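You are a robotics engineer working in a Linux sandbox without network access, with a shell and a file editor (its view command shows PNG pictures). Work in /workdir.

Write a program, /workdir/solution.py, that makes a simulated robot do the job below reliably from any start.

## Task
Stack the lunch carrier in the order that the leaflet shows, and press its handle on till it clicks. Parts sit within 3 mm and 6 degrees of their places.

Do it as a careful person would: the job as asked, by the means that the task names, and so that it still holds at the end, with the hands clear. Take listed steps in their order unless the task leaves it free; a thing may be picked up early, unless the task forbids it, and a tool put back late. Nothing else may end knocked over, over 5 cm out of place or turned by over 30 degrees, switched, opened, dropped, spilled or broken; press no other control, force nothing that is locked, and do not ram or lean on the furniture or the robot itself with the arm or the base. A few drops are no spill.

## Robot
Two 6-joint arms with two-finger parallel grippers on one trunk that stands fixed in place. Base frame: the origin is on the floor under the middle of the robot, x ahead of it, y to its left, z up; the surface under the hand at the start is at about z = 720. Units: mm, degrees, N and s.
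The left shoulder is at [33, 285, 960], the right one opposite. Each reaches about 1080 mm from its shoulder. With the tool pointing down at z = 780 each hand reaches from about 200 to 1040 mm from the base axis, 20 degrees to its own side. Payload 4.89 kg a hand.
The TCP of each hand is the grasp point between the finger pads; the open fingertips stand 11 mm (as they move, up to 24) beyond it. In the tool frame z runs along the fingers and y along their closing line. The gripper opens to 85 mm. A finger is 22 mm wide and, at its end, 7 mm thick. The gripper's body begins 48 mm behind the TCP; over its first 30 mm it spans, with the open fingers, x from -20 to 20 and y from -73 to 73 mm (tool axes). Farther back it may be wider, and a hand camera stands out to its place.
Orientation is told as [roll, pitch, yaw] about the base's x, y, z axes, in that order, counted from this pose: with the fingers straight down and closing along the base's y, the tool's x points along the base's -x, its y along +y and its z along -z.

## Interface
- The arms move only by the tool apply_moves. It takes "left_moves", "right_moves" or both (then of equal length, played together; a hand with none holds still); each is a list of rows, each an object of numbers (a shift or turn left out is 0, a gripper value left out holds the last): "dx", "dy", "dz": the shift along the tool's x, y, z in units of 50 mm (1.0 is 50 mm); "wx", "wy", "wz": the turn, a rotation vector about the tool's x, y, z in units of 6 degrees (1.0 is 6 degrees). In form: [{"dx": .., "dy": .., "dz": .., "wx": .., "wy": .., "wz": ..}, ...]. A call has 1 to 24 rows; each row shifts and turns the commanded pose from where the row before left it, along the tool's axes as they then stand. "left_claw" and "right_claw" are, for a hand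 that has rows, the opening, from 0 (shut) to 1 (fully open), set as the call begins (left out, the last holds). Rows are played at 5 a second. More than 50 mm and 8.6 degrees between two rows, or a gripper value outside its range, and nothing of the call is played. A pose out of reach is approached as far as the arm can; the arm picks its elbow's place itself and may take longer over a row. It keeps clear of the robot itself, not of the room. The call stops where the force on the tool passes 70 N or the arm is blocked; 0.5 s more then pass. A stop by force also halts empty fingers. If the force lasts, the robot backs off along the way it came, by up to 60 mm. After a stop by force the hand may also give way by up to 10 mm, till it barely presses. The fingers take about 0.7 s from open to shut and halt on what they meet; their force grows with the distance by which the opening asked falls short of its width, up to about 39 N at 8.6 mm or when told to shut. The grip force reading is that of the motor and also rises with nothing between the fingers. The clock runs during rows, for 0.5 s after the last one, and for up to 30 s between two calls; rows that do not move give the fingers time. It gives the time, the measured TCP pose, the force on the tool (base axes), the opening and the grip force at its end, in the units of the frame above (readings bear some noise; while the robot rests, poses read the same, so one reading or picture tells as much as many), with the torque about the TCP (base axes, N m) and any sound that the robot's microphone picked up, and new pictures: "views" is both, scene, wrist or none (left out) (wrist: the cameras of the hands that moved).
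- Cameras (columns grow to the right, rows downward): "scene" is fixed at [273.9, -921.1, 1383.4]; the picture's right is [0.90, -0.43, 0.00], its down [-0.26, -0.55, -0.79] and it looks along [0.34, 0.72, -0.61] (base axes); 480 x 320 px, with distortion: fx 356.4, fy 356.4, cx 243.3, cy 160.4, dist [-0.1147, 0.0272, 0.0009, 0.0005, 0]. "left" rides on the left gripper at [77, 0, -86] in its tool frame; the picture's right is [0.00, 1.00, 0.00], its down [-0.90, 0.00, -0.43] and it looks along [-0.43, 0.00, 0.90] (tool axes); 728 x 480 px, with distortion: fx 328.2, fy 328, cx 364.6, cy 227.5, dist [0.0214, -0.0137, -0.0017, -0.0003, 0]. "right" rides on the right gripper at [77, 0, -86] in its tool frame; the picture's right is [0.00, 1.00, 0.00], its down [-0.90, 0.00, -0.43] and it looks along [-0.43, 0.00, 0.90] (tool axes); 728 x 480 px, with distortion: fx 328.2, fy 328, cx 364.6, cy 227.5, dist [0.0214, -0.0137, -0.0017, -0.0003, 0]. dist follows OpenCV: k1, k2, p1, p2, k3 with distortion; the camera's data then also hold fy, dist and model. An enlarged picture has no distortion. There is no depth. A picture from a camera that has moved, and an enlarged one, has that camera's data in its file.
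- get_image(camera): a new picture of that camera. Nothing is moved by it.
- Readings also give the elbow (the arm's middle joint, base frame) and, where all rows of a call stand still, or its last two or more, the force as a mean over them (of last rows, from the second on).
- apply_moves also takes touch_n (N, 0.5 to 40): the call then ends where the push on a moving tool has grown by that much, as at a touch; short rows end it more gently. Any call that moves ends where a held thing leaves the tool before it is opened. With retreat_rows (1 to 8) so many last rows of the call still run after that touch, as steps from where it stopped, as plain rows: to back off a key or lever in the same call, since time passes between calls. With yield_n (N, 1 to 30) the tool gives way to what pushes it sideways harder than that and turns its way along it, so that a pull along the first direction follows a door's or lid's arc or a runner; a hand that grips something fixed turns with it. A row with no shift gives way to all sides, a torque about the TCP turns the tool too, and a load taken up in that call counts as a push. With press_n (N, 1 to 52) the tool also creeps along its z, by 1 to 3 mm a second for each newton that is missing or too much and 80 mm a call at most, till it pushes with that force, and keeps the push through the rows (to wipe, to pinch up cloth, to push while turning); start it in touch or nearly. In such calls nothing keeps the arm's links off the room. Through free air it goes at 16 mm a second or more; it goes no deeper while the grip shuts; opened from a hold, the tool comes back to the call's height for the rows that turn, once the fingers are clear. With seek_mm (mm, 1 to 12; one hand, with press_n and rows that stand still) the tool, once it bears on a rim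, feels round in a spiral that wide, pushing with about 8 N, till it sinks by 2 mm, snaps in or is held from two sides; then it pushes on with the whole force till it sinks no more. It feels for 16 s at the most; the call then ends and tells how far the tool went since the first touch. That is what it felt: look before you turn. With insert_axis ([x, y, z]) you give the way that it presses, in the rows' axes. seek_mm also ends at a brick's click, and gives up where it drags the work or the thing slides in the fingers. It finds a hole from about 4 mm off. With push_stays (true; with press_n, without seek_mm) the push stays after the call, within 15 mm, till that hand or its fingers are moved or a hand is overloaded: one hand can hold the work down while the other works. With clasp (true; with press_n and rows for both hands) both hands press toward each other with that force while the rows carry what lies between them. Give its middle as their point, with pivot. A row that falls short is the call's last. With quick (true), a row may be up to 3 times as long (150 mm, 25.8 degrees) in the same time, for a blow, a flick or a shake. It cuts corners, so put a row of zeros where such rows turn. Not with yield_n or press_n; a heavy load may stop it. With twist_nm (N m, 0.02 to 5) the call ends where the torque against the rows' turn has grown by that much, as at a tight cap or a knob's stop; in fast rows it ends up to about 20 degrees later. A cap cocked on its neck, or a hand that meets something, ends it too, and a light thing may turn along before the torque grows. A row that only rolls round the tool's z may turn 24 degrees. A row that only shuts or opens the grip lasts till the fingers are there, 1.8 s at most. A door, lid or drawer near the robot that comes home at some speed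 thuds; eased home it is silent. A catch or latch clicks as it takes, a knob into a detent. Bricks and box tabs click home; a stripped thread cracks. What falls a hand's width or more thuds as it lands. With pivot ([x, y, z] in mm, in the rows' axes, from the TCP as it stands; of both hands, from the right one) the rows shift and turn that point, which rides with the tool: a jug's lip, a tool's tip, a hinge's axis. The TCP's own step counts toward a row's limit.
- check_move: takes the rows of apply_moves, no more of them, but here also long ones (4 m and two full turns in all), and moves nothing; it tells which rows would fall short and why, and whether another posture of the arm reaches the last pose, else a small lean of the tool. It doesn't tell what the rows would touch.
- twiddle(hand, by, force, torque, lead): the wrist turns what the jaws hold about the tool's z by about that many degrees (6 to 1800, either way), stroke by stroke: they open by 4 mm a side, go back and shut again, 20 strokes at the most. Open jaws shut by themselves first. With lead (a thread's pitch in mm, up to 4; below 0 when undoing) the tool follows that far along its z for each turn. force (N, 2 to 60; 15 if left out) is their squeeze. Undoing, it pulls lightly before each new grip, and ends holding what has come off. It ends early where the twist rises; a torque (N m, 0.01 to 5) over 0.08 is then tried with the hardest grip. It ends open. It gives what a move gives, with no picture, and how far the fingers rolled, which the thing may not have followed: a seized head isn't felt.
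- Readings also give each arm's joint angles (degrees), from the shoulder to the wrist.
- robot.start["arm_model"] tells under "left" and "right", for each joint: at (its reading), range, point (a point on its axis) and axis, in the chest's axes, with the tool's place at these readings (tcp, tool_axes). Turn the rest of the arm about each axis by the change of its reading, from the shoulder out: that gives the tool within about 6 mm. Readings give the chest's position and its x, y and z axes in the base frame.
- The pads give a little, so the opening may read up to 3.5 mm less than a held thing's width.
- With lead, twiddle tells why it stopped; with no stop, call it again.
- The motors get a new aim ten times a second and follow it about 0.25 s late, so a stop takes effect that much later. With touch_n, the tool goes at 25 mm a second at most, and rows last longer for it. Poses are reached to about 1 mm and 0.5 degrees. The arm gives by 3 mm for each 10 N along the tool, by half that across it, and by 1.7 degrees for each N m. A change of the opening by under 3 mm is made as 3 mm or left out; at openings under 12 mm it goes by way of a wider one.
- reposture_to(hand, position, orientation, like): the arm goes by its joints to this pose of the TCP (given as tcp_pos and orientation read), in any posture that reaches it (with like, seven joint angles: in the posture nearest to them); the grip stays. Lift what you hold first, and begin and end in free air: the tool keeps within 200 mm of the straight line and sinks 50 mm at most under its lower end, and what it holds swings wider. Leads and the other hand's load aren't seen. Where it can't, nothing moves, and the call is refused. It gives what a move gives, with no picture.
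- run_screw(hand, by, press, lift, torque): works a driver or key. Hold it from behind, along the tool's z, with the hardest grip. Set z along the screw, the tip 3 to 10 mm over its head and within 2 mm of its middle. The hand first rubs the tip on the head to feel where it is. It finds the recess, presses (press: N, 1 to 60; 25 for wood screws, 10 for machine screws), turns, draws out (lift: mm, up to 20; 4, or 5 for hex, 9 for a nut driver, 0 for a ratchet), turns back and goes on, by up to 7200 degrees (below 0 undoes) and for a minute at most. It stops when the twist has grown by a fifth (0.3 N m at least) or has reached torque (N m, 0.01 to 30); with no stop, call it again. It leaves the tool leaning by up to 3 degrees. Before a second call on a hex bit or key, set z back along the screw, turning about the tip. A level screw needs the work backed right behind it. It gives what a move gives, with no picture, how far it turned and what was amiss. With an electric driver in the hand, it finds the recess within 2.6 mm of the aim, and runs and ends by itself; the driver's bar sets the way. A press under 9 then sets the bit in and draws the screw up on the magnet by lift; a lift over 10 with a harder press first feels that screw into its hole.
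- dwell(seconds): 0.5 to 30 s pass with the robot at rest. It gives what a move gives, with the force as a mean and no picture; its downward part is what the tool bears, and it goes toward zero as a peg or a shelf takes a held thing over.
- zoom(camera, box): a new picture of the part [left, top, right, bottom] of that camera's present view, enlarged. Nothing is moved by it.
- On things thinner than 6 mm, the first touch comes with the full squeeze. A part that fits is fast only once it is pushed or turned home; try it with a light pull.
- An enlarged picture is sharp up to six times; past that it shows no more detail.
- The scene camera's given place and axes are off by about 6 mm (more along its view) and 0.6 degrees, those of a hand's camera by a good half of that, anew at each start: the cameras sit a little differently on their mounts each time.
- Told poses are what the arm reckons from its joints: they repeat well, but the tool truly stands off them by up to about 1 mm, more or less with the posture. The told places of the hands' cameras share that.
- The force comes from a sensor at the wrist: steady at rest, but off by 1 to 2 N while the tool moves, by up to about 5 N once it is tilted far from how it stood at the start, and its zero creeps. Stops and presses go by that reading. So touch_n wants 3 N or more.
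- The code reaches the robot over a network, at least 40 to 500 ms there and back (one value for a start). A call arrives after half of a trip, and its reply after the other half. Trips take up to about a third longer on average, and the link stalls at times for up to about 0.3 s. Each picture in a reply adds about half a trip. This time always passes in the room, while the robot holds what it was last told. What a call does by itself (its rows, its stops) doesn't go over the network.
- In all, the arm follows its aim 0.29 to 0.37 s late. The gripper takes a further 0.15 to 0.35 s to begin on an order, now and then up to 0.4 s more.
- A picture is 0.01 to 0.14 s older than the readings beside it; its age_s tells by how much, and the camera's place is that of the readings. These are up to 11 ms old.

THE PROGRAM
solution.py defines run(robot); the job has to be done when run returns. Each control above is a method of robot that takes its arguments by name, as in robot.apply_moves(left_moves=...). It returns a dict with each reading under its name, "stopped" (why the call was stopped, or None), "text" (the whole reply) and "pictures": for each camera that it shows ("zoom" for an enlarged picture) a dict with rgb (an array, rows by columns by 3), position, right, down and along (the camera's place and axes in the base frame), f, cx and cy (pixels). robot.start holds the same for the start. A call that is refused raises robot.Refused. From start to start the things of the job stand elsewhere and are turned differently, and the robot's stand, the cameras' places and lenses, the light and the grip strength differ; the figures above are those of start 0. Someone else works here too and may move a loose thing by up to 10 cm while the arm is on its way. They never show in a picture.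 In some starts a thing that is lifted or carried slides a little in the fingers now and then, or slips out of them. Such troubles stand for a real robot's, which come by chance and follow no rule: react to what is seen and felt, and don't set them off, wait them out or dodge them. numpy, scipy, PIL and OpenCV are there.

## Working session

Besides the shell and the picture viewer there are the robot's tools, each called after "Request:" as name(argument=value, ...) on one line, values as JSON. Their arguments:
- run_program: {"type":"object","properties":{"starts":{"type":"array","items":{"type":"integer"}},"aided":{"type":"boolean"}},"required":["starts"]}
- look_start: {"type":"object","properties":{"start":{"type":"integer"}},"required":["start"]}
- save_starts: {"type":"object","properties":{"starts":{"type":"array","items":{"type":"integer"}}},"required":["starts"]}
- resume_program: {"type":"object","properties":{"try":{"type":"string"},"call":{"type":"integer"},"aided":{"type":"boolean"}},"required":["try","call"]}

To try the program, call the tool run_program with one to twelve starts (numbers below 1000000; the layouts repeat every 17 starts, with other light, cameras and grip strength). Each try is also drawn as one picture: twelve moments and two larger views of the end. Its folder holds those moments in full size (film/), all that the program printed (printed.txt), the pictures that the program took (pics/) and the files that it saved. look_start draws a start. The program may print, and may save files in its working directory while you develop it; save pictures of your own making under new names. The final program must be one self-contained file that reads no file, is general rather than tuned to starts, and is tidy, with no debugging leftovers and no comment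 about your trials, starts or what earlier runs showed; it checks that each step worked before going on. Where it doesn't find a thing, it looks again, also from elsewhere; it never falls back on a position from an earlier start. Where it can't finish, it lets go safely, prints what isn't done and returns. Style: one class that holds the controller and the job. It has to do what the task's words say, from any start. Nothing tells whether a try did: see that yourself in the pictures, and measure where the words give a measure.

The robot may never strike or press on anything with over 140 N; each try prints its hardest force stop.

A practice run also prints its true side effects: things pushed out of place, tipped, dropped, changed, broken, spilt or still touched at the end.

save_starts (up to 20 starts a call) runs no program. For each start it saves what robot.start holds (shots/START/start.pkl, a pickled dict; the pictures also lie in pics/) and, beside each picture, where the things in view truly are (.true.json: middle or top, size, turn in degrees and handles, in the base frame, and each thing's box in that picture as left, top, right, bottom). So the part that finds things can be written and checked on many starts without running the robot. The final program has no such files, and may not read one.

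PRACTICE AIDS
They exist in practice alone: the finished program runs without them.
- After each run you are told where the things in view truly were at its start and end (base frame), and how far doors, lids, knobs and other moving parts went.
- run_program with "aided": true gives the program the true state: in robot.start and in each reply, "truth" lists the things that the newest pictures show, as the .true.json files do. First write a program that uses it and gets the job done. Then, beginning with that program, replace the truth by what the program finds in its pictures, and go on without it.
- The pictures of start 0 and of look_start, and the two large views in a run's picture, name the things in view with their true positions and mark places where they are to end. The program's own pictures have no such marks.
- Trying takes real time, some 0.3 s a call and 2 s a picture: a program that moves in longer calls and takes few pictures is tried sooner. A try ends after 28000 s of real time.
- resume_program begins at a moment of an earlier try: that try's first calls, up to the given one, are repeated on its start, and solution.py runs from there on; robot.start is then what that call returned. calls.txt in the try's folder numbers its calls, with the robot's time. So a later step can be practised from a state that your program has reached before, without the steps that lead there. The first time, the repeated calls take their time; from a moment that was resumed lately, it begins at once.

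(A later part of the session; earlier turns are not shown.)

```bash
cd /workdir; cat src/f_arm.py src/g_job.py
```

```text
# ---------------------------------------------------------------- arms and grips

JOINTS = [0, 1, 3, 4, 5, 6]
JOINT_MARGIN = np.array([5, 5, 14, 5, 5, 7])


def arm_links(model, angles):
    """The tool's pose and the joints' points and axes, in the base frame."""
    chain, points, axes = model.chest, [], []
    for point, axis, change in zip(model.points, model.axes, angles - model.at):
        points.append(carry(chain, point))
        axes.append(chain[:3, :3] @ axis)
        rotation = cv2.Rodrigues(axis * np.radians(change))[0]
        chain = chain @ pose(point - rotation @ point, rotation)
    return chain @ model.tool, np.array(points), np.array(axes)


def arm_angles(model, goal, angles, unwind=False):
    """Joint angles for a tool pose, followed from the given ones; None if it is out of reach."""
    angles = np.array(angles, float)
    for _ in range(30):
        tool, points, axes = arm_links(model, angles)
        error = difference(goal, tool) * [1, 1, 1, 4, 4, 4]
        if np.linalg.norm(error) < 0.5:
            if unwind:
                angles[5] = wrapped(angles[5])
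            inside = (angles > model.low + JOINT_MARGIN).all() and (angles < model.high - JOINT_MARGIN).all()
            return angles if inside and 22 < angles[4] < 158 else None
        jacobian = np.c_[np.radians(np.cross(axes, tool[:3, 3] - points)), 4 * axes].T
        step = np.linalg.solve(jacobian.T @ jacobian + 0.01 * np.eye(6), jacobian.T @ error)
        angles += step * min(1, 25 / np.abs(step).max())
        angles[2] = max(angles[2], 6)
    return None


def hand_spheres(opening):
    """Rows of centre and radius that cover the hand, its camera and the wrist, in the tool frame."""
    tip, half = fingertip(opening), opening / 2
    rows = [[0, 0, -85, 38], [0, 0, -125, 42], [0, 0, -180, 48], [0, 0, -240, 55],
            [80, 0, -98, 30], [50, 0, -120, 25]]
    for side in (1, -1):
        rows += [[6, side * (half + 4), tip - 5, 5], [-6, side * (half + 4), tip - 5, 5],
                 [0, side * (half + 6), tip - 22, 11], [0, side * (half + 10), tip - 45, 16],
                 [0, side * (38 + half / 3), -58, 23], [0, side * 35, -85, 25]]
    return np.array(rows, float)


def body_points(name):
    points = SHAPES[name].outline[::6, :3]
    return np.vstack([points, ring(0, 53, 16)[:, :3]]) if name != "handle" else points


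def path_between(start, goal, step, turn_step=7.0, long_way=False):
    """Poses along a straight line, with the turn about the vertical taken the short or the long way."""
    change = Rotation.from_matrix(goal[:3, :3] @ start[:3, :3].T).as_quat()
    yaw = wrapped(np.degrees(2 * np.arctan2(change[2], change[3])))
    tilt = turn_vector(turn(-yaw * Z) @ goal[:3, :3] @ start[:3, :3].T)
    if long_way:
        yaw -= np.copysign(360, yaw)
    shift = goal[:3, 3] - start[:3, 3]
    count = int(np.ceil(max(np.linalg.norm(shift) / step, np.hypot(yaw, np.linalg.norm(tilt)) / turn_step, 1)))
    return [pose(start[:3, 3] + t * shift, turn(t * yaw * Z) @ turn(t * tilt) @ start[:3, :3])
            for t in np.arange(1, count + 1) / count]


def grips_for(name, lying=False, anyhow=False):
    """Ways to hold a part: the tool's pose in the part's frame, the opening before and the width held.

    With anyhow, grips that only serve to bring the part nearer are included.
    """
    if name in HUES:
        opening, width = 22, (2.0, 8.5)
        tools = [(standing(0, 0, angle + end, 0) @ pose([TIN_WALL, 0, TIN_HEIGHT + 8], turn(flip * Z) @ FINGERS_DOWN),
                  abs(angle - 90))
                 for angle, end, flip in product((90, 65, 115, 38, 142) if anyhow else (90,), (0, 180), (90, -90))]
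    elif name == "lid":
        opening, width = 46, (20, 27)
        tools = [(pose(41 * Z, turn(yaw * Z) @ FINGERS_DOWN), 0) for yaw in range(0, 360, 30)]
    elif lying:
        opening, width = 14, (0.8, 6.5)
        tools = [(pose([36 * end, 15, CROSSBAR_HEIGHT], np.c_[end * X, end * Z, -Y]), 0) for end in (1, -1)]
    else:
        opening, width = 40, (15, 22)
        tools = [(pose((GRIP_HEIGHT + 11) * Z, turn(yaw * Z) @ FINGERS_DOWN), 0) for yaw in (0, 180)]
    return [Record(tool=tool @ pose(21 * Z, turn(tilt * Y)) @ pose(-21 * Z), cost=cost + 5 * abs(tilt),
                   opening=opening, width=width, rest=HANDLE_ON_ITS_SIDE if lying else np.eye(4))
            for (tool, cost), tilt in product(tools, (0, 20, -20) if anyhow else (0,))]


# ---------------------------------------------------------------- the job

HANDS = ("left", "right")
OTHER = {"left": "right", "right": "left"}
SIDE = {"left": 1, "right": -1}
THINGS = ("red", "yellow", "blue", "lid", "leaflet", "frame", "handle")
WORK_AREA = (np.array([300.0, -820.0]), np.array([1200.0, 480.0]))
SURVEYS = ([(500, 240, 0), (680, 370, 0), (800, 200, 0)], [(560, 420, 0), (640, 100, 50), (760, 330, -50)],
           [(450, 330, 90), (700, 150, -90), (560, 60, 0)])
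SAFE_HEIGHT = 1030.0
APPROACH = 70.0
CARRY = 50.0
HOVER = STRAP_TOP + 18


class LunchCarrierJob:
    """Finds the parts, reads the leaflet, stacks the carrier and presses its handle on."""

    def __init__(self, robot):
        self.robot = robot
        self.now = robot.start
        self.arms = {hand: self.arm_model(hand) for hand in HANDS}
        self.mount = {hand: np.eye(4) for hand in HANDS}
        self.aim = {hand: self.tool(hand) for hand in HANDS}
        self.lens = {hand: make_view(robot.start["pictures"][hand]) for hand in HANDS}
        self.camera = {hand: inverse(self.tool(hand)) @ self.lens[hand].told for hand in HANDS}
        self.load = {hand: None for hand in HANDS}
        self.shapes = dict(SHAPES)
        self.things = {}
        self.stacked = {}
        self.overviews = []
        self.fitter, self.helper = "right", "left"
        self.table_area = None
        self.heard = ""

    def arm_model(self, hand):
        model = self.now["arm_model"][hand]
        at, limits, points, axes = (np.array(model[key], float)[JOINTS] for key in ("at", "range", "point", "axis"))
        chest = pose(self.now["chest position"], np.array(self.now["chest axes"]).T)
        tool = pose(model["tcp"], Rotation.from_matrix(np.array(model["tool_axes"]).T).as_matrix())
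        return Record(at=at, low=limits[:, 0], high=limits[:, 1], points=points, axes=unit(axes), chest=chest,
                      tool=tool, shoulder=carry(chest, points[0]))

    # ------------------------------------------------------------ readings and plain moves

    def tool(self, hand):
        rotation = Rotation.from_euler("xyz", self.now[f"{hand}_orientation"], degrees=True).as_matrix()
        return pose(self.now[f"{hand}_tcp_pos"], rotation @ FINGERS_DOWN)

    def opening(self, hand):
        return self.now[f"{hand}_gripper_width"]

    def angles(self, hand):
        return np.array(self.now[f"{hand}_joint angles"], float)[JOINTS]

    def play(self, hand, path, **options):
        """Moves the tool through the poses; returns why it stopped short, or None."""
        for first in range(0, len(path), 24):
            rows = []
            for p in path[first:first + 24]:
                step = inverse(self.aim[hand]) @ p
                values = np.r_[step[:3, 3] / 50, turn_vector(step[:3, :3]) / 6]
                rows.append(dict(zip(("dx", "dy", "dz", "wx", "wy", "wz"), values.tolist())))
                self.aim[hand] = p
            try:
                self.now = self.robot.apply_moves(**{f"{hand}_moves": rows}, **options)
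            except self.robot.Refused as refusal:
                self.aim[hand] = self.tool(hand)
                raise RuntimeError(f"a move of the {hand} hand was refused: {refusal}") from None
            self.heard += f" {self.now.get('heard') or ''}"
            self.follow_aim(hand)
            self.check_hold(hand)
            if self.now["stopped"]:
                return self.now["stopped"]
        return None

    def follow_aim(self, hand):
        """Keeps the aim in step with the arm, whose joints settle a little off it at random."""
        error = difference(self.tool(hand), self.aim[hand])
        restarted = self.now["stopped"] or np.linalg.norm(error * [1, 1, 1, 2, 2, 2]) > 2.5
        self.aim[hand] = nudged(self.aim[hand], error * (1.0 if restarted else 0.25))

    def check_hold(self, hand):
        load = self.load[hand]
        if load and ("left the tool" in (self.now["stopped"] or "") or self.opening(hand) < load.grip.width[0]):
            self.load[hand] = None
            self.things[load.name] = standing(*(self.tool(hand) @ load.offset)[:2, 3])
            raise RuntimeError(f"the {load.name} slipped out of the {hand} hand")

    def line(self, hand, goal, step=25.0, **options):
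        return self.play(hand, path_between(self.aim[hand], goal, step), **options)

    def settle(self, hand, goal):
        """Makes a small correction of the pose."""
        if self.play(hand, path_between(self.aim[hand], goal, 10, 3) + [goal]):
            raise RuntimeError(f"the {hand} hand met something while lining up")

    def set_fingers(self, hand, opening):
        self.play(hand, [self.aim[hand]] * 3, **{f"{hand}_claw": min(1.0, opening / 85)})

    def rise(self, hand, distance):
        """Goes straight up by the distance, or as far as the arm reaches."""
        while distance > 10 and self.reach(hand, shifted(self.tool(hand), distance * Z)) is None:
            distance -= 10
        self.line(hand, shifted(self.aim[hand], distance * Z), 15)

    # ------------------------------------------------------------ planning

    def reach(self, hand, goal):
        return arm_angles(self.arms[hand], goal, self.arms[hand].at, unwind=True)

    def solids(self, but=()):
        """The solids of all known things that are not in a hand."""
        but = set(but) | {load.name for load in self.load.values() if load}
        return [solid for name, p in self.things.items() if name not in but
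                for solid in placed(self.shapes[name].solids, p)]

    def obstacles(self, but=()):
        """The solids to keep clear of, with the space between the frame's straps counted as taken."""
        solids = self.solids(but)
        if "frame" in self.things and "frame" not in but:
            solids += placed([cylinder(STRAP_TOP / 2 * Z, STRAP_OFFSET, STRAP_TOP / 2)], self.things["frame"])
        return solids

    def hand_solids(self, hand):
        return placed(gripper_solids(self.opening(hand)), self.tool(hand))

    def load_solids(self, hand):
        load = self.load[hand]
        return placed(SHAPES[load.name].solids, self.tool(hand) @ load.offset) if load else []

    def clearance(self, hand, tool, angles, solids, opening=None, load=None):
        """The least distance from the solids to the hand, its arm and its load."""
        spheres = hand_spheres(self.opening(hand) if opening is None else opening)
        joints = arm_links(self.arms[hand], angles)[1]
        arm = np.vstack([np.linspace(joints[2], joints[3], 5), joints[4]])
        points, radii = np.vstack([carry(tool, spheres[:, :3]), arm]), np.r_[spheres[:, 3], [62] * len(arm)]
        if load:
            body = carry(tool @ load.offset, body_points(load.name))
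            points, radii = np.vstack([points, body]), np.r_[radii, [3] * len(body)]
        return (distances(points, solids) - radii).min()

    def pose_cost(self, hand, tool, but=(), opening=None, load=None, least=4.0):
        """How awkward a tool pose is; infinite if it is out of reach or too near to something."""
        angles = self.reach(hand, tool)
        if angles is None:
            return np.inf
        clearance = self.clearance(hand, tool, angles, self.obstacles(but), opening, load)
        if clearance < least:
            return np.inf
        return 3 * max(0, 30 - clearance) + 1.5 * max(0, 55 - angles[2]) + 0.15 * abs(angles[5]) \
            + max(0, abs(angles[5]) - 140) + 0.3 * abs(angles[4] - 90)

    def raised(self, hand, tool, height):
        """The pose above a tool pose at that height, drawn in towards the shoulder if the reach needs it."""
        above = shifted(tool, max(0, height - tool[2, 3]) * Z)
        inward = unit((self.arms[hand].shoulder - tool[:3, 3]) * [1, 1, 0])
        for distance in range(0, 200, 20):
            if self.reach(hand, shifted(above, distance * inward)) is not None:
                return shifted(above, distance * inward)
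        return above

    def path_cost(self, hand, path, solids, limit):
        """What speaks against a path: its length, narrow places, and carrying high or over other things."""
        angles, load, cost = self.angles(hand), self.load[hand], len(path)
        if load:
            places = np.array([(tool @ load.offset)[:3, 3] for tool in path])
            beneath = distances(places * [1, 1, 0] + (TABLE + 10) * Z, self.obstacles()) < 70
            cost += (np.maximum(places[:, 2] - TABLE - 60, 0) / 40).sum() + 3 * beneath.sum()
        for tool in path:
            angles = arm_angles(self.arms[hand], tool, angles)
            if angles is None or cost > limit:
                return np.inf
            clearance = self.clearance(hand, tool, angles, solids, load=load)
            if clearance < 2:
                return np.inf
            cost += (max(0, 55 - clearance) / 22) ** 2
        return cost

    def routes(self, hand, start, goal):
        """Lists of corners from start to goal; the hand turns on the way from the second to the third."""
        yield [start, start, goal]
        for height in (880, 950, 1030, 1090):
            if height > min(start[2, 3], goal[2, 3]):
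                yield [start, self.raised(hand, start, height), self.raised(hand, goal, height), goal]
        if self.load[hand] and start[2, 3] < goal[2, 3] + 30:
            way = (goal[:3, 3] - start[:3, 3]) * [1, 1, 0]
            for part, aside in product((1, 0.7, 0.35), (0, 70, -70, 140, -140)):
                low = pose(start[:3, 3] + part * way + aside * np.cross(Z, unit(way)), goal[:3, :3])
                yield [start, start, low, self.raised(hand, low, goal[2, 3]), goal]

    def travel(self, hand, goal, opening=None):
        """Takes the hand to a pose in free air by the safest of several routes."""
        start, other = self.aim[hand], OTHER[hand]
        solids = self.obstacles() + self.hand_solids(other) + self.load_solids(other)
        solids += placed([box([20, 0, -190], [85, 50, 115])], self.tool(other))
        unexplored = "frame" not in self.things or "leaflet" not in self.things
        solids.append(box([750, -150, TABLE], [900, 900, min(265, start[2, 3] - TABLE - 30) if unexplored else 12]))
        best, least = None, np.inf
        for long_way in (False, True):
            for corners in self.routes(hand, start, goal) if best is None else ():
                legs = [(a, b, long_way and i == 1) for i, (a, b) in enumerate(zip(corners, corners[1:]))
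                        if i == 1 or not np.allclose(a, b)]
                path = [p for a, b, way in legs for p in path_between(a, b, 20, 7, way)]
                cost = self.path_cost(hand, path, solids, least)
                if cost < least:
                    best, least = legs, cost
        if best is None:
            raise RuntimeError(f"the {hand} hand has no free way to {np.round(goal[:3, 3])}")
        step = 22 if self.load[hand] else 40
        path = [p for a, b, way in best for p in path_between(a, b, step, step / 5, way) + [b]] + [goal] * 2
        claw = {} if opening is None else {f"{hand}_claw": min(1.0, opening / 85)}
        stopped = self.play(hand, path, **claw)
        if stopped or np.linalg.norm(difference(goal, self.tool(hand))[:3]) > 25:
            raise RuntimeError(f"the {hand} hand did not get through: {stopped or 'it fell short'}")

    def park(self, hand):
        goal = pose([430, 520 * SIDE[hand], 1060], FINGERS_DOWN)
        if np.linalg.norm(difference(goal, self.tool(hand))) > 20:
            self.travel(hand, goal)

    def make_way(self, hand):
        """Parks the other hand so that this one is free to work."""
        self.park(OTHER[hand])

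    # ------------------------------------------------------------ looking

    def view(self, hand, picture):
        view = make_view(picture, self.mount[hand], self.hand_solids("left") + self.hand_solids("right"))
        view.hand, view.tool = hand, view.told @ inverse(self.camera[hand])
        view.of_load = Record(**vars(view))
        view.solids = view.solids + self.load_solids(hand)
        return view

    def imagined_view(self, hand, tool):
        """The hand's camera as it would stand at a tool pose."""
        camera = tool @ self.camera[hand] @ self.mount[hand]
        return Record(**{**vars(self.lens[hand]), "camera": camera, "eye": camera[:3, 3]})

    def look(self, hand, points=None):
        """A picture from a hand's camera, enlarged about the points if any are given."""
        if points is not None:
            whole = self.imagined_view(hand, self.tool(hand))
            pixels = project(whole, points)
            low, high = np.maximum(pixels.min(0) - 18, 0), np.minimum(pixels.max(0) + 18, whole.size)
            if (high - low > 40).all() and (high - low < 0.85 * whole.size).all():
                reply = self.robot.zoom(camera=hand, box=[int(v) for v in np.r_[low, high]])
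                return self.view(hand, reply["pictures"]["zoom"])
        return self.view(hand, self.robot.get_image(camera=hand)["pictures"][hand])

    def look_at(self, hand, name):
        return self.look(hand, carry(self.things[name], self.shapes[name].outline[:, :3]))

    def aimed(self, hand, target, distance, yaw=0.0, pitch=0.0, off_axis=(0, 0)):
        """The tool pose from which the camera sees the target; the yaw counts from the arm's own direction."""
        toward = np.asarray(target) - self.arms[hand].shoulder
        rotation = turn((np.degrees(np.arctan2(toward[1], toward[0])) + yaw) * Z) @ turn(pitch * Y) @ FINGERS_DOWN
        in_tool = carry(self.camera[hand], distance * unit(np.array([*off_axis, 1.0])))
        return pose(target - rotation @ in_tool, rotation)

    def go_to_see(self, hand, target, distance, skip=0):
        """Moves to the handiest place that looks down on the target, or to one of the next best."""
        options = []
        for yaw, pitch, extra in product((0, 45, -45, 90, -90), (8, -5, -20), (0, 60)):
            tool = self.aimed(hand, target, distance + extra, yaw, pitch, (0, -0.12))
            eye = self.imagined_view(hand, tool).eye
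            blocked = hidden(eye, target + ring(25, 40, 24)[:, :3], self.solids(["lid", "handle", *HUES])).mean()
            cost = self.pose_cost(hand, tool, least=30) + 0.3 * extra + 0.5 * abs(pitch - 8) + 60 * blocked
            options.append((cost, yaw, tool))
        options = sorted((o for o in options if np.isfinite(o[0])), key=lambda o: o[0])
        if not options:
            raise RuntimeError(f"the {hand} hand cannot get a view of {np.round(target)}")
        yaws = list(dict.fromkeys(yaw for _, yaw, _ in options))
        self.travel(hand, next(tool for _, yaw, tool in options if yaw == yaws[skip % len(yaws)]))

    def survey(self, stations):
        """Pictures of the table from high above, at (x, sideways, yaw) for each hand."""
        views = []
        for hand in HANDS:
            self.make_way(hand)
            for x, y, yaw in stations:
                goal = pose([x, -170 + y * SIDE[hand], 1095], turn(yaw * Z) @ turn(8 * Y) @ FINGERS_DOWN)
                if self.reach(hand, goal) is not None:
                    self.travel(hand, goal, opening=0)
                    views.append(self.look(hand))
        return views

    def identify(self, names, views, area=WORK_AREA, freedom=ON_TABLE, level=TABLE):
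        """Searches the pictures for the named things and notes where they are; returns those found."""
        found, fits = [], {}
        for name in names:
            shape = self.shapes[name]
            if id(shape) not in fits:
                unsure = [other for other in names if other not in found]
                fits[id(shape)] = search(views, shape, *area, self.solids(unsure), freedom, level)
            result = next((r for r in fits[id(shape)] if is_thing(name, r)), None)
            if result:
                self.things[name] = result.pose
                found.append(name)
        return found

    def calibrate(self, hand, name):
        """Finds how the camera really sits on the hand by looking at one tin from several sides."""
        self.make_way(hand)
        sightings, target = [], carry(self.things[name], TIN_HEIGHT * Z)
        for yaw, pitch, off_axis, extra in ((0, 0, (0, -0.1), 0), (75, 5, (-0.4, -0.2), 0), (20, -22, (0, -0.1), 90),
                                            (-25, 14, (0.4, -0.15), 60), (-90, -5, (0, -0.25), 0)):
            tools = (self.aimed(hand, target, d + extra, yaw, pitch, off_axis) for d in range(250, 520, 10))
            lowest = SAFE_HEIGHT if "frame" not in self.things or "leaflet" not in self.things else 0
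            tool = next((t for t in tools if t[2, 3] > lowest and np.isfinite(self.pose_cost(hand, t, least=60))), None)
            if tool is None:
                continue
            self.travel(hand, tool, opening=85)
            view, guess = self.look_at(hand, name), self.things[name]
            fits = [fit([view], TIN, shifted(guess, depth * view.camera[:3, 2]), (15, 15, 15, 3, 3, 5), 9.0,
                        self.solids([name])) for depth in (0, -10, 10)]
            result = max(fits, key=lambda r: r.support)
            if result.support > 0.6:
                result.view = view
                sightings.append(result)
        if len(sightings) < 3:
            return False
        mount, disagreement = solve_mount(sightings)
        if disagreement > 2.5:
            return False
        self.mount[hand] = mount
        return True

    def get_bearings(self):
        """Calibrates both cameras and finds all the things."""
        views, uncalibrated = self.overviews, list(HANDS)
        for stations in SURVEYS:
            views += self.survey(stations)
            wanted = [name for name in THINGS if uncalibrated or name not in self.things]
            if uncalibrated:
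                self.identify(list(HUES), views, freedom=(20, 20, 8, 0.5, 0.5, 10))
            for hand in uncalibrated[::-1]:
                tins = sorted((name for name in HUES if name in self.things), key=lambda name: abs(
                    np.linalg.norm(self.things[name][:2, 3] - self.arms[hand].shoulder[:2]) - 620))
                if any(self.calibrate(hand, name) for name in tins[:2]):
                    uncalibrated.remove(hand)
            for view in views:
                view.camera = view.told @ self.mount[view.hand]
                view.eye, view.field = view.camera[:3, 3], None
            if not uncalibrated and self.identify(wanted, views) == wanted:
                break
        else:
            missing = [name for name in THINGS if name not in self.things]
            raise RuntimeError(f"not found: {', '.join(missing)}" if missing else "the cameras are not calibrated")
        places = np.array([p[:2, 3] for name, p in self.things.items() if name != "leaflet"])
        self.table_area = places.min(0), places.max(0)
        self.fitter, self.helper = sorted(HANDS, key=lambda hand: np.linalg.norm(
            self.things["frame"][:2, 3] - self.arms[hand].shoulder[:2]))

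    def read_leaflet(self):
        hand = self.fitter
        self.make_way(hand)
        for yaw, distance in ((0, 430), (25, 430), (-25, 430), (0, 520), (45, 480), (-45, 480)):
            target = carry(self.things["leaflet"] @ LEAFLET_FACE, [20, 110, 0])
            tool = self.aimed(hand, target, distance, yaw, -20, (0, -0.2))
            if not np.isfinite(self.pose_cost(hand, tool, least=40)):
                continue
            self.travel(hand, tool, opening=0)
            view, place = self.look(hand), self.things["leaflet"][:2, 3]
            if self.identify(["leaflet"], [view], (place - 130, place + 130)):
                order = leaflet_order(view, self.things["leaflet"])
                if order:
                    return order
        raise RuntimeError("the leaflet could not be read")
```

```bash
cd /workdir; cat src/h_work.py; cat dev/dbg.py
```

```text
    # ------------------------------------------------------------ keeping track of things

    def confirm(self, view, name):
        """Whether the picture shows a thing close to where it was last seen; if so, notes its exact place."""
        result = rated_fit(view, self.shapes[name], resting(self.things[name]), ON_TABLE, 5.0, self.solids([name]))
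        if result.good:
            self.things[name] = result.pose
        return result.good

    def search_near(self, view, name):
        """Searches around a thing's last place: on the table, propped on something, or on the carrier."""
        place = self.things[name][:2, 3]
        ways = [(ON_TABLE, 0)]
        if name != "frame":
            ways += [(PROPPED_UP, 12), (PROPPED_UP, self.seat_height("lid") + NESTING)]
        return any(self.identify([name], [view], (place - 170, place + 170), freedom, TABLE + height)
                   for freedom, height in ways)

    def take_stock(self, view, but):
        """Looks for the other loose things that the picture should show, in case one has been moved."""
        for name in [name for name in self.things if name not in (but, "leaflet")]:
            shape, place = self.shapes[name], self.things[name]
            in_sight = visible_outline(view, shape, place, self.solids([name]))
            if len(in_sight.points) > 0.9 * len(shape.outline) and not self.confirm(view, name):
                self.identify([name], [view], (place[:2, 3] - 130, place[:2, 3] + 130))

    def span(self, hand, places):
        """How far places lie from a hand's shoulder, seen from above."""
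        return np.linalg.norm(places[..., :2] - self.arms[hand].shoulder[:2], axis=-1)

    def find(self, name):
        """Looks for a thing where it was last seen, then from other sides, then all over the table."""
        place = carry(self.things[name], 25 * Z)
        hand = self.fitter if self.span(self.fitter, place) < max(800, self.span(self.helper, place)) else self.helper
        self.make_way(hand)
        for attempt in range(4):
            self.go_to_see(hand, place, 440 if attempt else 380, attempt)
            view = self.look(hand)
            if self.confirm(view, name) or self.search_near(view, name):
                self.take_stock(view, name)
                return
        if not any(self.identify([name], self.survey(stations)) for stations in SURVEYS):
            raise RuntimeError(f"the {name} is not to be seen")

    def measure_load(self, view, holder):
        """Finds how the part really lies in the holder's fingers; returns whether it could be made out."""
        load = self.load[holder]
        tool = view.tool if holder == view.hand else self.tool(holder)
        shape, fits = SHAPES[load.name], []
        for along, out, swing in product((0, -8, 8), (0, 8), (0, -10, 10)):
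            guess = tool @ pose([along, 0, out], turn(swing * Y)) @ load.offset
            fits.append(rated_fit(view.of_load, shape, guess, (6, 3, 6, 3, 6, 4), 6.0,
                                  prior=tool @ load.offset, axes=tool[:3, :3]))
            if fits[-1].merit > shape.least_merit + 0.1:
                break
        best = max(fits, key=lambda result: result.merit)
        if best.good:
            load.offset = inverse(tool) @ best.pose
        return best.good

    # ------------------------------------------------------------ taking and setting down

    def feel_towards(self, hand, goal, step, force):
        """Goes straight to the goal unless something is felt on the way; returns whether it was."""
        return any(self.line(hand, stage, step, touch_n=force) for stage in path_between(self.aim[hand], goal, 48, 90))

    def grasp(self, hand, name, grip):
        """Closes the fingers and checks that they hold the part."""
        self.set_fingers(hand, 0)
        if not grip.width[0] < self.opening(hand) < grip.width[1]:
            self.set_fingers(hand, grip.opening)
            raise RuntimeError(f"the {hand} hand missed the {name}")
        self.load[hand] = Record(name=name, grip=grip, offset=inverse(self.tool(hand)) @ self.things[name])

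    def release(self, hand):
        load, self.load[hand] = self.load[hand], None
        self.things[load.name] = self.tool(hand) @ load.offset
        self.set_fingers(hand, load.grip.opening)

    def over_frame(self, p, within):
        return np.linalg.norm(p[:2, 3] - self.things["frame"][:2, 3]) < within

    def lift(self, name, least):
        """How far a part has to be lifted to be free, which is further on the carrier."""
        place = self.things[name]
        return max(least, TABLE + HOVER + 10 - place[2, 3]) if self.over_frame(place, 60) else least

    def best_grip(self, hand, name, to_fit):
        """The handiest grip on a part where it is, or None; with to_fit it must also serve at the carrier."""
        place, best, least = self.things[name], None, np.inf
        but = [name, "frame"] if self.over_frame(place, 60) else [name]
        for grip in grips_for(name, lean(place) > 45, anyhow=not to_fit):
            cost = grip.cost
            for height in (0, self.lift(name, APPROACH)):
                if cost < least:
                    cost += self.pose_cost(hand, shifted(place @ grip.tool, height * Z), but, grip.opening)
            if to_fit and cost < least:
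                cost += self.best_turn(hand, name, inverse(grip.tool))[0]
            if cost < least:
                best, least = grip, cost
        return best

    def approach(self, hand, name, grip, heights):
        """Goes down to a grip in stages, seeing at each that the part is still there; returns the grip's pose."""
        self.make_way(hand)
        self.travel(hand, shifted(self.things[name] @ grip.tool, self.lift(name, APPROACH) * Z), grip.opening)
        for height in (*heights, None):
            if not self.confirm(self.look_at(hand, name), name):
                raise RuntimeError(f"the {name} is no longer where it was")
            goal = resting(self.things[name]) @ grip.tool
            if height is not None and self.feel_towards(hand, shifted(goal, height * Z), 4, 4):
                raise RuntimeError(f"the {hand} hand met something on its way to the {name}")
        return goal

    def take(self, hand, name, grip):
        self.approach(hand, name, grip, (25, 0))
        self.grasp(hand, name, grip)
        self.rise(hand, self.lift(name, CARRY))

    def free_spots(self, hand):
        """Bare places on the table that both this hand and the fitter reach, the best first."""
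        spots = spots_in(*self.table_area, TABLE, 25)
        room = distances(spots + 10 * Z, self.obstacles())
        cost = np.linalg.norm(spots - self.tool(hand)[:3, 3], axis=1) / 4 + 2 * np.maximum(0, 180 - room) \
            + np.maximum(0, self.span(self.fitter, spots) - 680) + np.maximum(0, self.span(hand, spots) - 780)
        for i in np.flatnonzero(room > 100):
            patch = spots_in(spots[i] - 70, spots[i] + 70, TABLE, 3)
            clutter = [np.abs(agreement(view, patch, X)).mean() for view in self.overviews
                       if in_picture(view, patch).all() and not hidden(view.eye, patch[::37], view.solids).any()]
            cost[i] += 600 * min(clutter, default=0.2)
        return [spots[i] for i in np.argsort(cost) if room[i] > 100]

    def set_down(self, hand):
        """Puts the held part on a free place where the fitter can get at it."""
        load, tried = self.load[hand], []
        self.make_way(hand)
        for spot in self.free_spots(hand):
            if len(tried) == 3 or any(np.linalg.norm(spot - other) < 100 for other in tried):
                continue
            tools = [standing(*spot[:2], yaw) @ load.grip.rest @ inverse(load.offset) for yaw in range(0, 360, 20)]
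            costs = [self.pose_cost(hand, shifted(tool, APPROACH * Z), load=load, least=15)
                     + np.linalg.norm(difference(tool, self.tool(hand))[3:]) / 4 for tool in tools]
            goal = tools[int(np.argmin(costs))]
            if not np.isfinite(min(costs) + self.pose_cost(hand, goal, load=load, least=15)):
                continue
            tried.append(spot)
            self.travel(hand, shifted(goal, CARRY * Z))
            self.measure_load(self.look(hand), hand)
            yaw = heading(self.tool(hand) @ load.offset @ inverse(load.grip.rest))
            goal = standing(*spot[:2], yaw) @ load.grip.rest @ inverse(load.offset)
            self.settle(hand, shifted(goal, CARRY * Z))
            touched = self.feel_towards(hand, shifted(goal, 8 * Z), 5, 6) \
                or self.feel_towards(hand, shifted(goal, -12 * Z), 1.5, 3.5)
            if touched and self.tool(hand)[2, 3] < goal[2, 3] + 12:
                self.release(hand)
                self.rise(hand, APPROACH)
                return
            self.rise(hand, APPROACH)
        raise RuntimeError(f"there is no place to set the {load.name} down")

    def hand_over(self, giver):
        """Turns the handle upright by passing it from one hand to the other."""
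        taker, load, back = OTHER[giver], self.load[giver], pose(-APPROACH * Z)
        options = []
        for x, y, yaw, grip in product((430, 510, 590), (-90, 0, 90), (0, 25, -25), grips_for("handle")):
            place = standing(x, y, yaw + 90 - 90 * SIDE[giver], TABLE + 70) @ pose(rotation=turn(45 * X))
            given, taken = place @ inverse(load.offset), place @ grip.tool
            cost = self.pose_cost(giver, given, load=load, least=25) + self.pose_cost(giver, given @ back, least=25)
            if np.isfinite(cost):
                cost += sum(self.pose_cost(taker, tool, (), grip.opening, least=25) for tool in (taken, taken @ back))
                options.append((cost + np.linalg.norm(given[:3, 3] - self.tool(giver)[:3, 3]) / 20, given, grip))
        cost, given, grip = min(options, key=lambda option: option[0], default=(np.inf, None, None))
        if not np.isfinite(cost):
            raise RuntimeError("there is no room to pass the handle over")
        self.travel(giver, given)
        self.measure_load(self.look(giver), giver)
        self.travel(taker, self.tool(giver) @ load.offset @ grip.tool @ back, grip.opening)
        if not self.measure_load(self.look(taker), giver):
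            raise RuntimeError(f"the handle cannot be made out in the {giver} hand")
        self.things["handle"] = self.tool(giver) @ load.offset
        goal = self.things["handle"] @ grip.tool
        self.settle(taker, goal @ back)
        if self.feel_towards(taker, goal, 4, 4):
            raise RuntimeError(f"the {taker} hand met something on its way to the handle")
        self.grasp(taker, "handle", grip)
        self.release(giver)
        self.line(giver, self.aim[giver] @ back, 12)
        self.park(giver)

    def fetch(self, name):
        """Gets a part into a hand that can fit it, and returns that hand."""
        for _ in range(4):
            self.find(name)
            lying = lean(self.things[name]) > 45
            ways = product((False,), (self.helper, self.fitter)) if lying else \
                product((True, False), (self.fitter, self.helper))
            for to_fit, hand in ways:
                grip = self.best_grip(hand, name, to_fit)
                if grip:
                    break
            else:
                raise RuntimeError(f"the {name} is out of reach")
            self.take(hand, name, grip)
            if lying:
                self.hand_over(hand)
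                hand = OTHER[hand]
            if (to_fit or lying) and np.isfinite(self.best_turn(hand, name, self.load[hand].offset)[0]):
                return hand
            self.set_down(hand)
        raise RuntimeError(f"no grip on the {name} serves to fit it")

    def clear_hands(self):
        """Draws the hands back from whatever they are near, and sets down what they hold."""
        for hand in sorted(HANDS, key=lambda h: self.load[h] is not None):
            if self.tool(hand)[2, 3] < TABLE + 200:
                self.line(hand, self.aim[hand] @ pose(-50 * Z), 10)
            if self.over_frame(self.tool(hand), 140) and self.tool(hand)[2, 3] < TABLE + HOVER + 60:
                self.rise(hand, TABLE + HOVER + 75 - self.tool(hand)[2, 3])
        for hand in HANDS:
            if self.load[hand]:
                self.set_down(hand)

    # ------------------------------------------------------------ building the carrier

    def seat_height(self, name):
        """How high above the frame's underside a part belongs."""
        if name == "handle":
            return STRAP_TOP - SOCKET_DEPTH
        return BASE_TOP + sum(part in HUES for part in self.stacked) * (TIN_HEIGHT - NESTING)

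    def on_axis(self, height, yaw):
        """A pose between the frame's straps."""
        frame = self.things["frame"]
        return standing(*carry(frame, STRAP_TOP * Z)[:2], heading(frame) + yaw, frame[2, 3] + height)

    def best_turn(self, hand, name, offset):
        """The cost of the handiest of the equivalent turns in which a part can be fitted, and that turn."""
        def cost(yaw):
            tools = (self.on_axis(height, yaw) @ inverse(offset) for height in (HOVER, self.seat_height(name)))
            return sum(self.pose_cost(hand, tool, ["frame", name], 20) for tool in tools)

        return min((cost(yaw), yaw) for yaw in range(0, 360, 30 if name == "lid" else 180))

    def sight_carrier(self, hand):
        """Looks at the carrier past the held part, and for it if it has been moved."""
        load, shape = self.load[hand], self.shapes["frame"]
        for attempt in range(4):
            hover = self.on_axis(HOVER + 10, self.best_turn(hand, load.name, load.offset)[1]) @ inverse(load.offset)
            options = []
            for x, y in product((-50, 0, 50), (-160, -110, 110, 160)):
                tool = hover @ pose([x, y, -25 * attempt])
                view = self.imagined_view(hand, tool)
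                view.solids = placed(gripper_solids(self.opening(hand)), tool) \
                    + placed(SHAPES[load.name].solids, tool @ load.offset)
                seen = len(visible_outline(view, shape, self.things["frame"]).points) / len(shape.outline)
                cost = self.pose_cost(hand, tool, load=load, least=12) - 150 * seen + 0.1 * np.hypot(x, y)
                options.append((cost + 0.03 * np.linalg.norm(difference(tool, self.tool(hand))[:3]), tool))
            cost, tool = sorted(options, key=lambda option: option[0])[attempt]
            if not np.isfinite(cost):
                break
            self.travel(hand, tool)
            view = self.look_at(hand, "frame")
            if self.confirm(view, "frame"):
                self.refine_straps(view)
                return
            self.search_near(self.look(hand), "frame")
        raise RuntimeError("the carrier is not to be seen")

    def refine_straps(self, view):
        """Fits the frame alone, since the tins have some play on it."""
        frame = self.things["frame"]
        parts = self.shapes["frame"].solids[len(FRAME.solids):]
        self.things["frame"] = fit([view], FRAME, resting(frame), (0.8, 0.8, 0.8, 0.02, 0.02, 0.6), 2.5,
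                                   self.solids(["frame"]) + placed(parts, frame)).pose

    def line_up(self, hand, yaw, height, shift=0.0):
        """Holds the part exactly between the straps at a height, going by a picture of both."""
        load, view = self.load[hand], self.look(hand)
        if not self.measure_load(view, hand):
            raise RuntimeError(f"the {load.name} cannot be made out in the {hand} hand")
        view.solids = view.of_load.solids + self.load_solids(hand)
        result = rated_fit(view, self.shapes["frame"], self.things["frame"], (1, 1, 1, 0.02, 0.02, 0.5), 3.0,
                           self.solids(["frame"]), share=0.15)
        if result.merit < 0.4:
            raise RuntimeError("the carrier is no longer where it was")
        self.refine_straps(view)
        self.settle(hand, self.on_axis(height, yaw) @ pose(shift * X) @ inverse(load.offset))

    def load_height(self, hand):
        return (self.tool(hand) @ self.load[hand].offset)[2, 3] - self.things["frame"][2, 3]

    def lower_to(self, hand, height, step, force):
        """Lowers the held part to a height on the carrier; returns whether it met something before."""
        drop = self.load_height(hand) - height
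        return drop > 1 and self.feel_towards(hand, shifted(self.aim[hand], -drop * Z), step, force)

    def put_on(self, hand):
        """Threads the held part onto the straps, seats it and lets go."""
        load = self.load[hand]
        seat = self.seat_height(load.name)
        entry = {"handle": STRAP_TOP, "lid": seat + 12}.get(load.name, STRAP_TOP - EAR_BOTTOM)
        self.sight_carrier(hand)
        yaw = self.best_turn(hand, load.name, load.offset)[1]
        self.travel(hand, self.on_axis(HOVER, yaw) @ inverse(load.offset))
        self.line_up(hand, yaw, HOVER)
        if self.lower_to(hand, entry + 7, 5, 4):
            raise RuntimeError(f"the {load.name} met something above the carrier")
        for shift in (0, 0, 1.3, -1.3, 2.5, -2.5):
            self.line_up(hand, yaw, entry + 7, shift)
            stages = ((max(entry - 12, seat + 7), 1.5, 3.5), (seat + 7, 5, 7), (seat - 7, 1.2, 4))
            any(self.lower_to(hand, *stage) for stage in stages)
            if self.load_height(hand) < seat + 2.5:
                self.release(hand)
                self.rise(hand, TABLE + HOVER + 75 - self.tool(hand)[2, 3])
                return
            self.line(hand, shifted(self.aim[hand], max(0, entry + 7 - self.load_height(hand)) * Z), 8)
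        raise RuntimeError(f"the {load.name} does not go on")

    def is_seated(self, name):
        """Whether a look at the carrier shows the part in its place."""
        hand, seat_height = self.fitter, self.seat_height(name)
        self.make_way(hand)
        for attempt in range(2):
            self.go_to_see(hand, carry(self.things["frame"], (seat_height + 40) * Z), 260, attempt)
            view, seat = self.look(hand), self.on_axis(seat_height, 0)
            result = rated_fit(view, SHAPES[name], seat, (5, 5, 8, 2, 2, 4), 6.0, self.solids([name]))
            if result.good:
                self.things[name], error = result.pose, difference(result.pose, seat)
                high_edge = error[2] + TIN_WALL * np.radians(lean(result.pose) - 1)
                if np.hypot(*error[:2]) < 4 and high_edge < 3 and (name == "lid" or abs(error[5]) < 4):
                    return True
        return False

    def press_home(self):
        """Presses on the handle with shut fingers until it clicks, then tries it with a light pull."""
        hand = self.fitter
        self.things["handle"] = self.on_axis(self.seat_height("handle"), 0)
        grip = self.best_grip(hand, "handle", to_fit=True)
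        if grip is None:
            raise RuntimeError("the handle is out of reach")
        goal = self.approach(hand, "handle", grip, (35,))
        self.set_fingers(hand, 0)
        if not self.feel_towards(hand, shifted(goal, 14 * Z), 1.5, 4):
            raise RuntimeError("the fingers did not meet the handle")
        self.heard = ""
        for force in (15, 30, 48):
            self.play(hand, [self.aim[hand]] * 8, press_n=force)
            if "snap" in self.heard or "click" in self.heard:
                break
        self.line(hand, shifted(goal, 35 * Z), 8)
        self.set_fingers(hand, grip.opening)
        if not self.confirm(self.look(hand), "handle"):
            raise RuntimeError("the handle has moved under the press")
        goal = self.things["handle"] @ grip.tool
        if self.feel_towards(hand, goal, 4, 4):
            raise RuntimeError("the fingers met something beside the handle")
        self.grasp(hand, "handle", grip)
        holds = self.feel_towards(hand, shifted(goal, 7 * Z), 1.0, 4.5)
        self.settle(hand, goal)
        self.release(hand)
        self.rise(hand, APPROACH)
        if not holds:
            raise RuntimeError("the handle has not clicked home")

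    def install(self, name):
        """Gets one part into its place, starting over after any trouble."""
        for attempt in range(8):
            try:
                if attempt:
                    self.clear_hands()
                if not (self.over_frame(self.things[name], 100) and self.is_seated(name)):
                    self.put_on(self.fetch(name))
                    if not self.is_seated(name):
                        raise RuntimeError(f"the {name} does not sit in its place")
                if name == "handle":
                    self.press_home()
                break
            except RuntimeError as trouble:
                print(f"Trouble: {trouble}.")
        else:
            raise RuntimeError(f"the {name} could not be fitted")
        self.stacked[name] = pose(self.seat_height(name) * Z)
        self.shapes["frame"] = carrier_shape(self.stacked)
        del self.things[name]

    def run(self):
        try:
            self.get_bearings()
            for name in self.read_leaflet() + ["lid", "handle"]:
                self.install(name)
            print(f"Done: {', '.join(self.stacked)} are stacked, and the handle holds.")
        except RuntimeError as trouble:
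            left_over = [name for name in (*HUES, "lid", "handle") if name not in self.stacked]
            print(f"Not done, as {trouble}. Still to fit: {', '.join(left_over)}.")
        try:
            if "frame" in self.things:
                self.clear_hands()
            for hand in HANDS:
                self.park(hand)
        except RuntimeError as trouble:
            print(f"The hands are not parked, as {trouble}.")


def run(robot):
    LunchCarrierJob(robot).run()


import pickle, time, traceback
np.set_printoptions(precision=2, suppress=True, linewidth=170)
_J = LunchCarrierJob
_view, _play, _fit, _solve, _ident = _J.view, _J.play, fit, solve_mount, _J.identify
_log = open('log.txt', 'w'); _n = [0]; _truth = {}
def L(*a): print(*a, file=_log, flush=True)
def _name(t):
    return t['name'].split()[0] if 'tin' in t['name'] else t['name'].split()[-1]
def _tr(r):
    for t in r.get('truth') or []: _truth[_name(t)] = t
def view(self, hand, picture):
    v = _view(self, hand, picture); _n[0] += 1; v.n = _n[0]; _tr(_last[0])
    if SAVE:
        pickle.dump(dict(pic={k: x for k, x in picture.items() if k != 'rgb'}, png=cv2.imencode('.jpg', picture['rgb'], [1, 98])[1], mount=self.mount[hand], solids=v.of_load.solids, hand=hand, tool=self.tool(hand), things=dict(self.things), stacked=dict(self.stacked),
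                     load={h: (l.name, l.offset) if l else None for h, l in self.load.items()}, truth=_last[0].get('truth')), open(f'v{v.n:03d}.pkl', 'wb'))
    L(f'VIEW {v.n} {hand} t={self.now["clock"]} by', traceback.extract_stack()[-3].name, traceback.extract_stack()[-4].name)
    return v
def play(self, hand, path, **o):
    st = [f.name for f in traceback.extract_stack()[-4:-1]]
    try: return _play(self, hand, path, **o)
    finally:
        r = self.now; e = difference(self.tool(hand), path[-1])
        L(f'  t={r["clock"]} {hand[0]} {"/".join(st)} n={len(path)}', r[hand + '_tcp_pos'], r[hand + '_orientation'], 'err %.1f %.2f' % (np.linalg.norm(e[:3]), np.linalg.norm(e[3:])), 'F', r[hand + '_wrist_force'], 'w', r[hand + '_gripper_width'], {k: x for k, x in o.items()} or '', (r['stopped'] or '')[:170], r.get('heard') or '')
def P6(p): return np.r_[p[:3, 3], heading(p), lean(p)]
def fit(views, shape, guess, *a, **k):
    r = _fit(views, shape, guess, *a, **k); who = traceback.extract_stack()[-2].name
    if who == 'rated_fit': who = traceback.extract_stack()[-3].name
    if who == '<listcomp>' or who == '<genexpr>': who = traceback.extract_stack()[-4].name
    if who not in ('search', 'calibrate'):
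        L('    fit', who, [n for n in ('red', 'lid', 'handle', 'frame', 'leaflet') if SHAPES[n] is shape] or 'carrier', 'sup %.2f n %d' % (r.support, r.seen), 'merit %.2f' % merit(views[0], shape, r.pose, a[2] if len(a) > 2 else ()), 'd', difference(r.pose, guess), 'at', P6(r.pose))
    return r
def solve_mount(s):
    m, d = _solve(s); L('MOUNT', difference(m, np.eye(4)), 'dis %.2f' % d, len(s)); return m, d
def identify(self, names, views, *a, **k):
    t = time.time(); f = _ident(self, names, views, *a, **k)
    for n in names:
        T = _truth.get(n); L('  IDENT', n, P6(self.things[n]) if n in f else 'MISSING', max(round(float(merit(v, self.shapes[n], self.things[n], self.solids([n]))), 2) for v in views) if n in f else '', (T['centre'], T['yaw'], T['tilt']) if T else '')
    L('  cpu %.1f' % (time.time() - t)); return f
_J.view, _J.play, _J.identify = view, play, identify
_print = print
def print(*a, **k):
    _print(*a, **k)
    if 'file' not in k: L('PRINT', *a)
_run = run
_last = [{}]
class _Proxy:
    def __init__(s, r): s._r = r; s.start = r.start; s.Refused = r.Refused
    def __getattr__(s, k):
        f = getattr(s._r, k)
        def g(**kw):
            _last[0] = f(**kw); return _last[0]
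        return g
def run(robot):
    _tr(robot.start)
    try: _run(_Proxy(robot))
    finally: L('CPU total', time.process_time())
```

```bash
cd /workdir; cat dev/lg.sh; cat runs/010_start1/printed.txt; grep -n "PRINT" runs/010_start1/log.txt; cat runs/010_start2/printed.txt | head -40; grep -n PRINT runs/010_start2/log.txt; cat dev/prof.py; cat dev/lib.py
```

```text
#!/bin/bash
# lg.sh run from-regex [to-regex]
sed -n "/$2/,${3:+/$3/}${3:+p}" /dev/null 2>/dev/null
if [ -n "$3" ]; then R="/$2/,/$3/p"; else R="/$2/,\$p"; fi
sed -n "$R" /workdir/runs/$1/log.txt | grep -E '^(  t=|    fit|PRINT|VIEW|  IDENT|MOUNT)' | sed -e 's/feel_towards\/<genexpr>\/line/feel/' -e "s/{'touch_n': /T/" -e "s/{'\(right\|left\)_claw': \(....\)[0-9]*}/C\2/" -e 's/  */ /g' -e 's/the force on the tool changed by as much as was asked; the commanded pose is now[a-z ]*/TOUCH/' | cut -c1-${W:-190}
Trouble: the red is no longer where it was.
Trouble: the blue slipped out of the right hand.
Trouble: the yellow does not go on.
Trouble: the handle slipped out of the left hand.
Done: red, blue, yellow, lid, handle are stacked, and the handle holds.
64:PRINT Trouble: the red is no longer where it was.
125:PRINT Trouble: the blue slipped out of the right hand.
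236:PRINT Trouble: the yellow does not go on.
343:PRINT Trouble: the handle slipped out of the left hand.
435:PRINT Done: red, blue, yellow, lid, handle are stacked, and the handle holds.
Trouble: the blue does not go on.
Trouble: the blue slipped out of the right hand.
Trouble: the lid slipped out of the right hand.
Trouble: the lid slipped out of the right hand.
Trouble: the handle slipped out of the left hand.
Done: red, blue, yellow, lid, handle are stacked, and the handle holds.
187:PRINT Trouble: the blue does not go on.
213:PRINT Trouble: the blue slipped out of the right hand.
323:PRINT Trouble: the lid slipped out of the right hand.
340:PRINT Trouble: the lid slipped out of the right hand.
397:PRINT Trouble: the handle slipped out of the left hand.
508:PRINT Done: red, blue, yellow, lid, handle are stacked, and the handle holds.
exec(open('/workdir/dev/lib.py').read())
import cProfile,pstats
def load(run,n,mount=None):
    d=pickle.load(open(f'/workdir/runs/{run}/v{n:03d}.pkl','rb')); pic=dict(d['pic'],rgb=cv2.imdecode(d['png'],1))
    v=make_view(pic,d['mount'] if mount is None else mount[d['hand']],d['solids']); v.d=d; return v
m={'right':load('006_start1',21).d['mount'],'left':load('006_start1',15).d['mount']}
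views=[load('006_start1',i,m) for i in (1,2,3,4)]
A=(np.array([300.0, -820.0]), np.array([1200.0, 480.0]))
for n in ('red','lid','leaflet','frame','handle'):
    t=time.time(); r=search(views,SHAPES[n],*A); print(n,round(time.time()-t,1),len(r),[(round(x.merit,2),np.round(x.pose[:2,3]).tolist(),tin_colour([x.view],x.pose)) for x in r[:9]])
grid([np.clip(v.image[...,::-1],0,255).astype(np.uint8) for v in views],2,.9)
import glob,pickle,json,sys,time
exec(''.join(open(f).read() for f in sorted(glob.glob('/workdir/src/[a-e]_*.py'))))
np.set_printoptions(precision=2,suppress=True,linewidth=170)
def draw(view,shape,p,others=(),im=None,col=(0,255,0)):
    if im is None: im=np.clip(view.image[...,::-1],0,255).astype(np.uint8).copy()
    o=visible_outline(view,shape,p,others)
    for u in project(view,o.points): cv2.circle(im,(int(round(u[0]*16)),int(round(u[1]*16))),12,col,-1,cv2.LINE_AA,4)
    return im
def grid(ims,nc,sc=.7,out='/workdir/dev/m.png'):
    W,H=int(728*sc),int(480*sc); ims=[cv2.resize(i,(W,H),interpolation=cv2.INTER_AREA) for i in ims]
    while len(ims)%nc: ims.append(ims[0]*0)
    cv2.imwrite(out,np.vstack([np.hstack(ims[i:i+nc]) for i in range(0,len(ims),nc)]))
```

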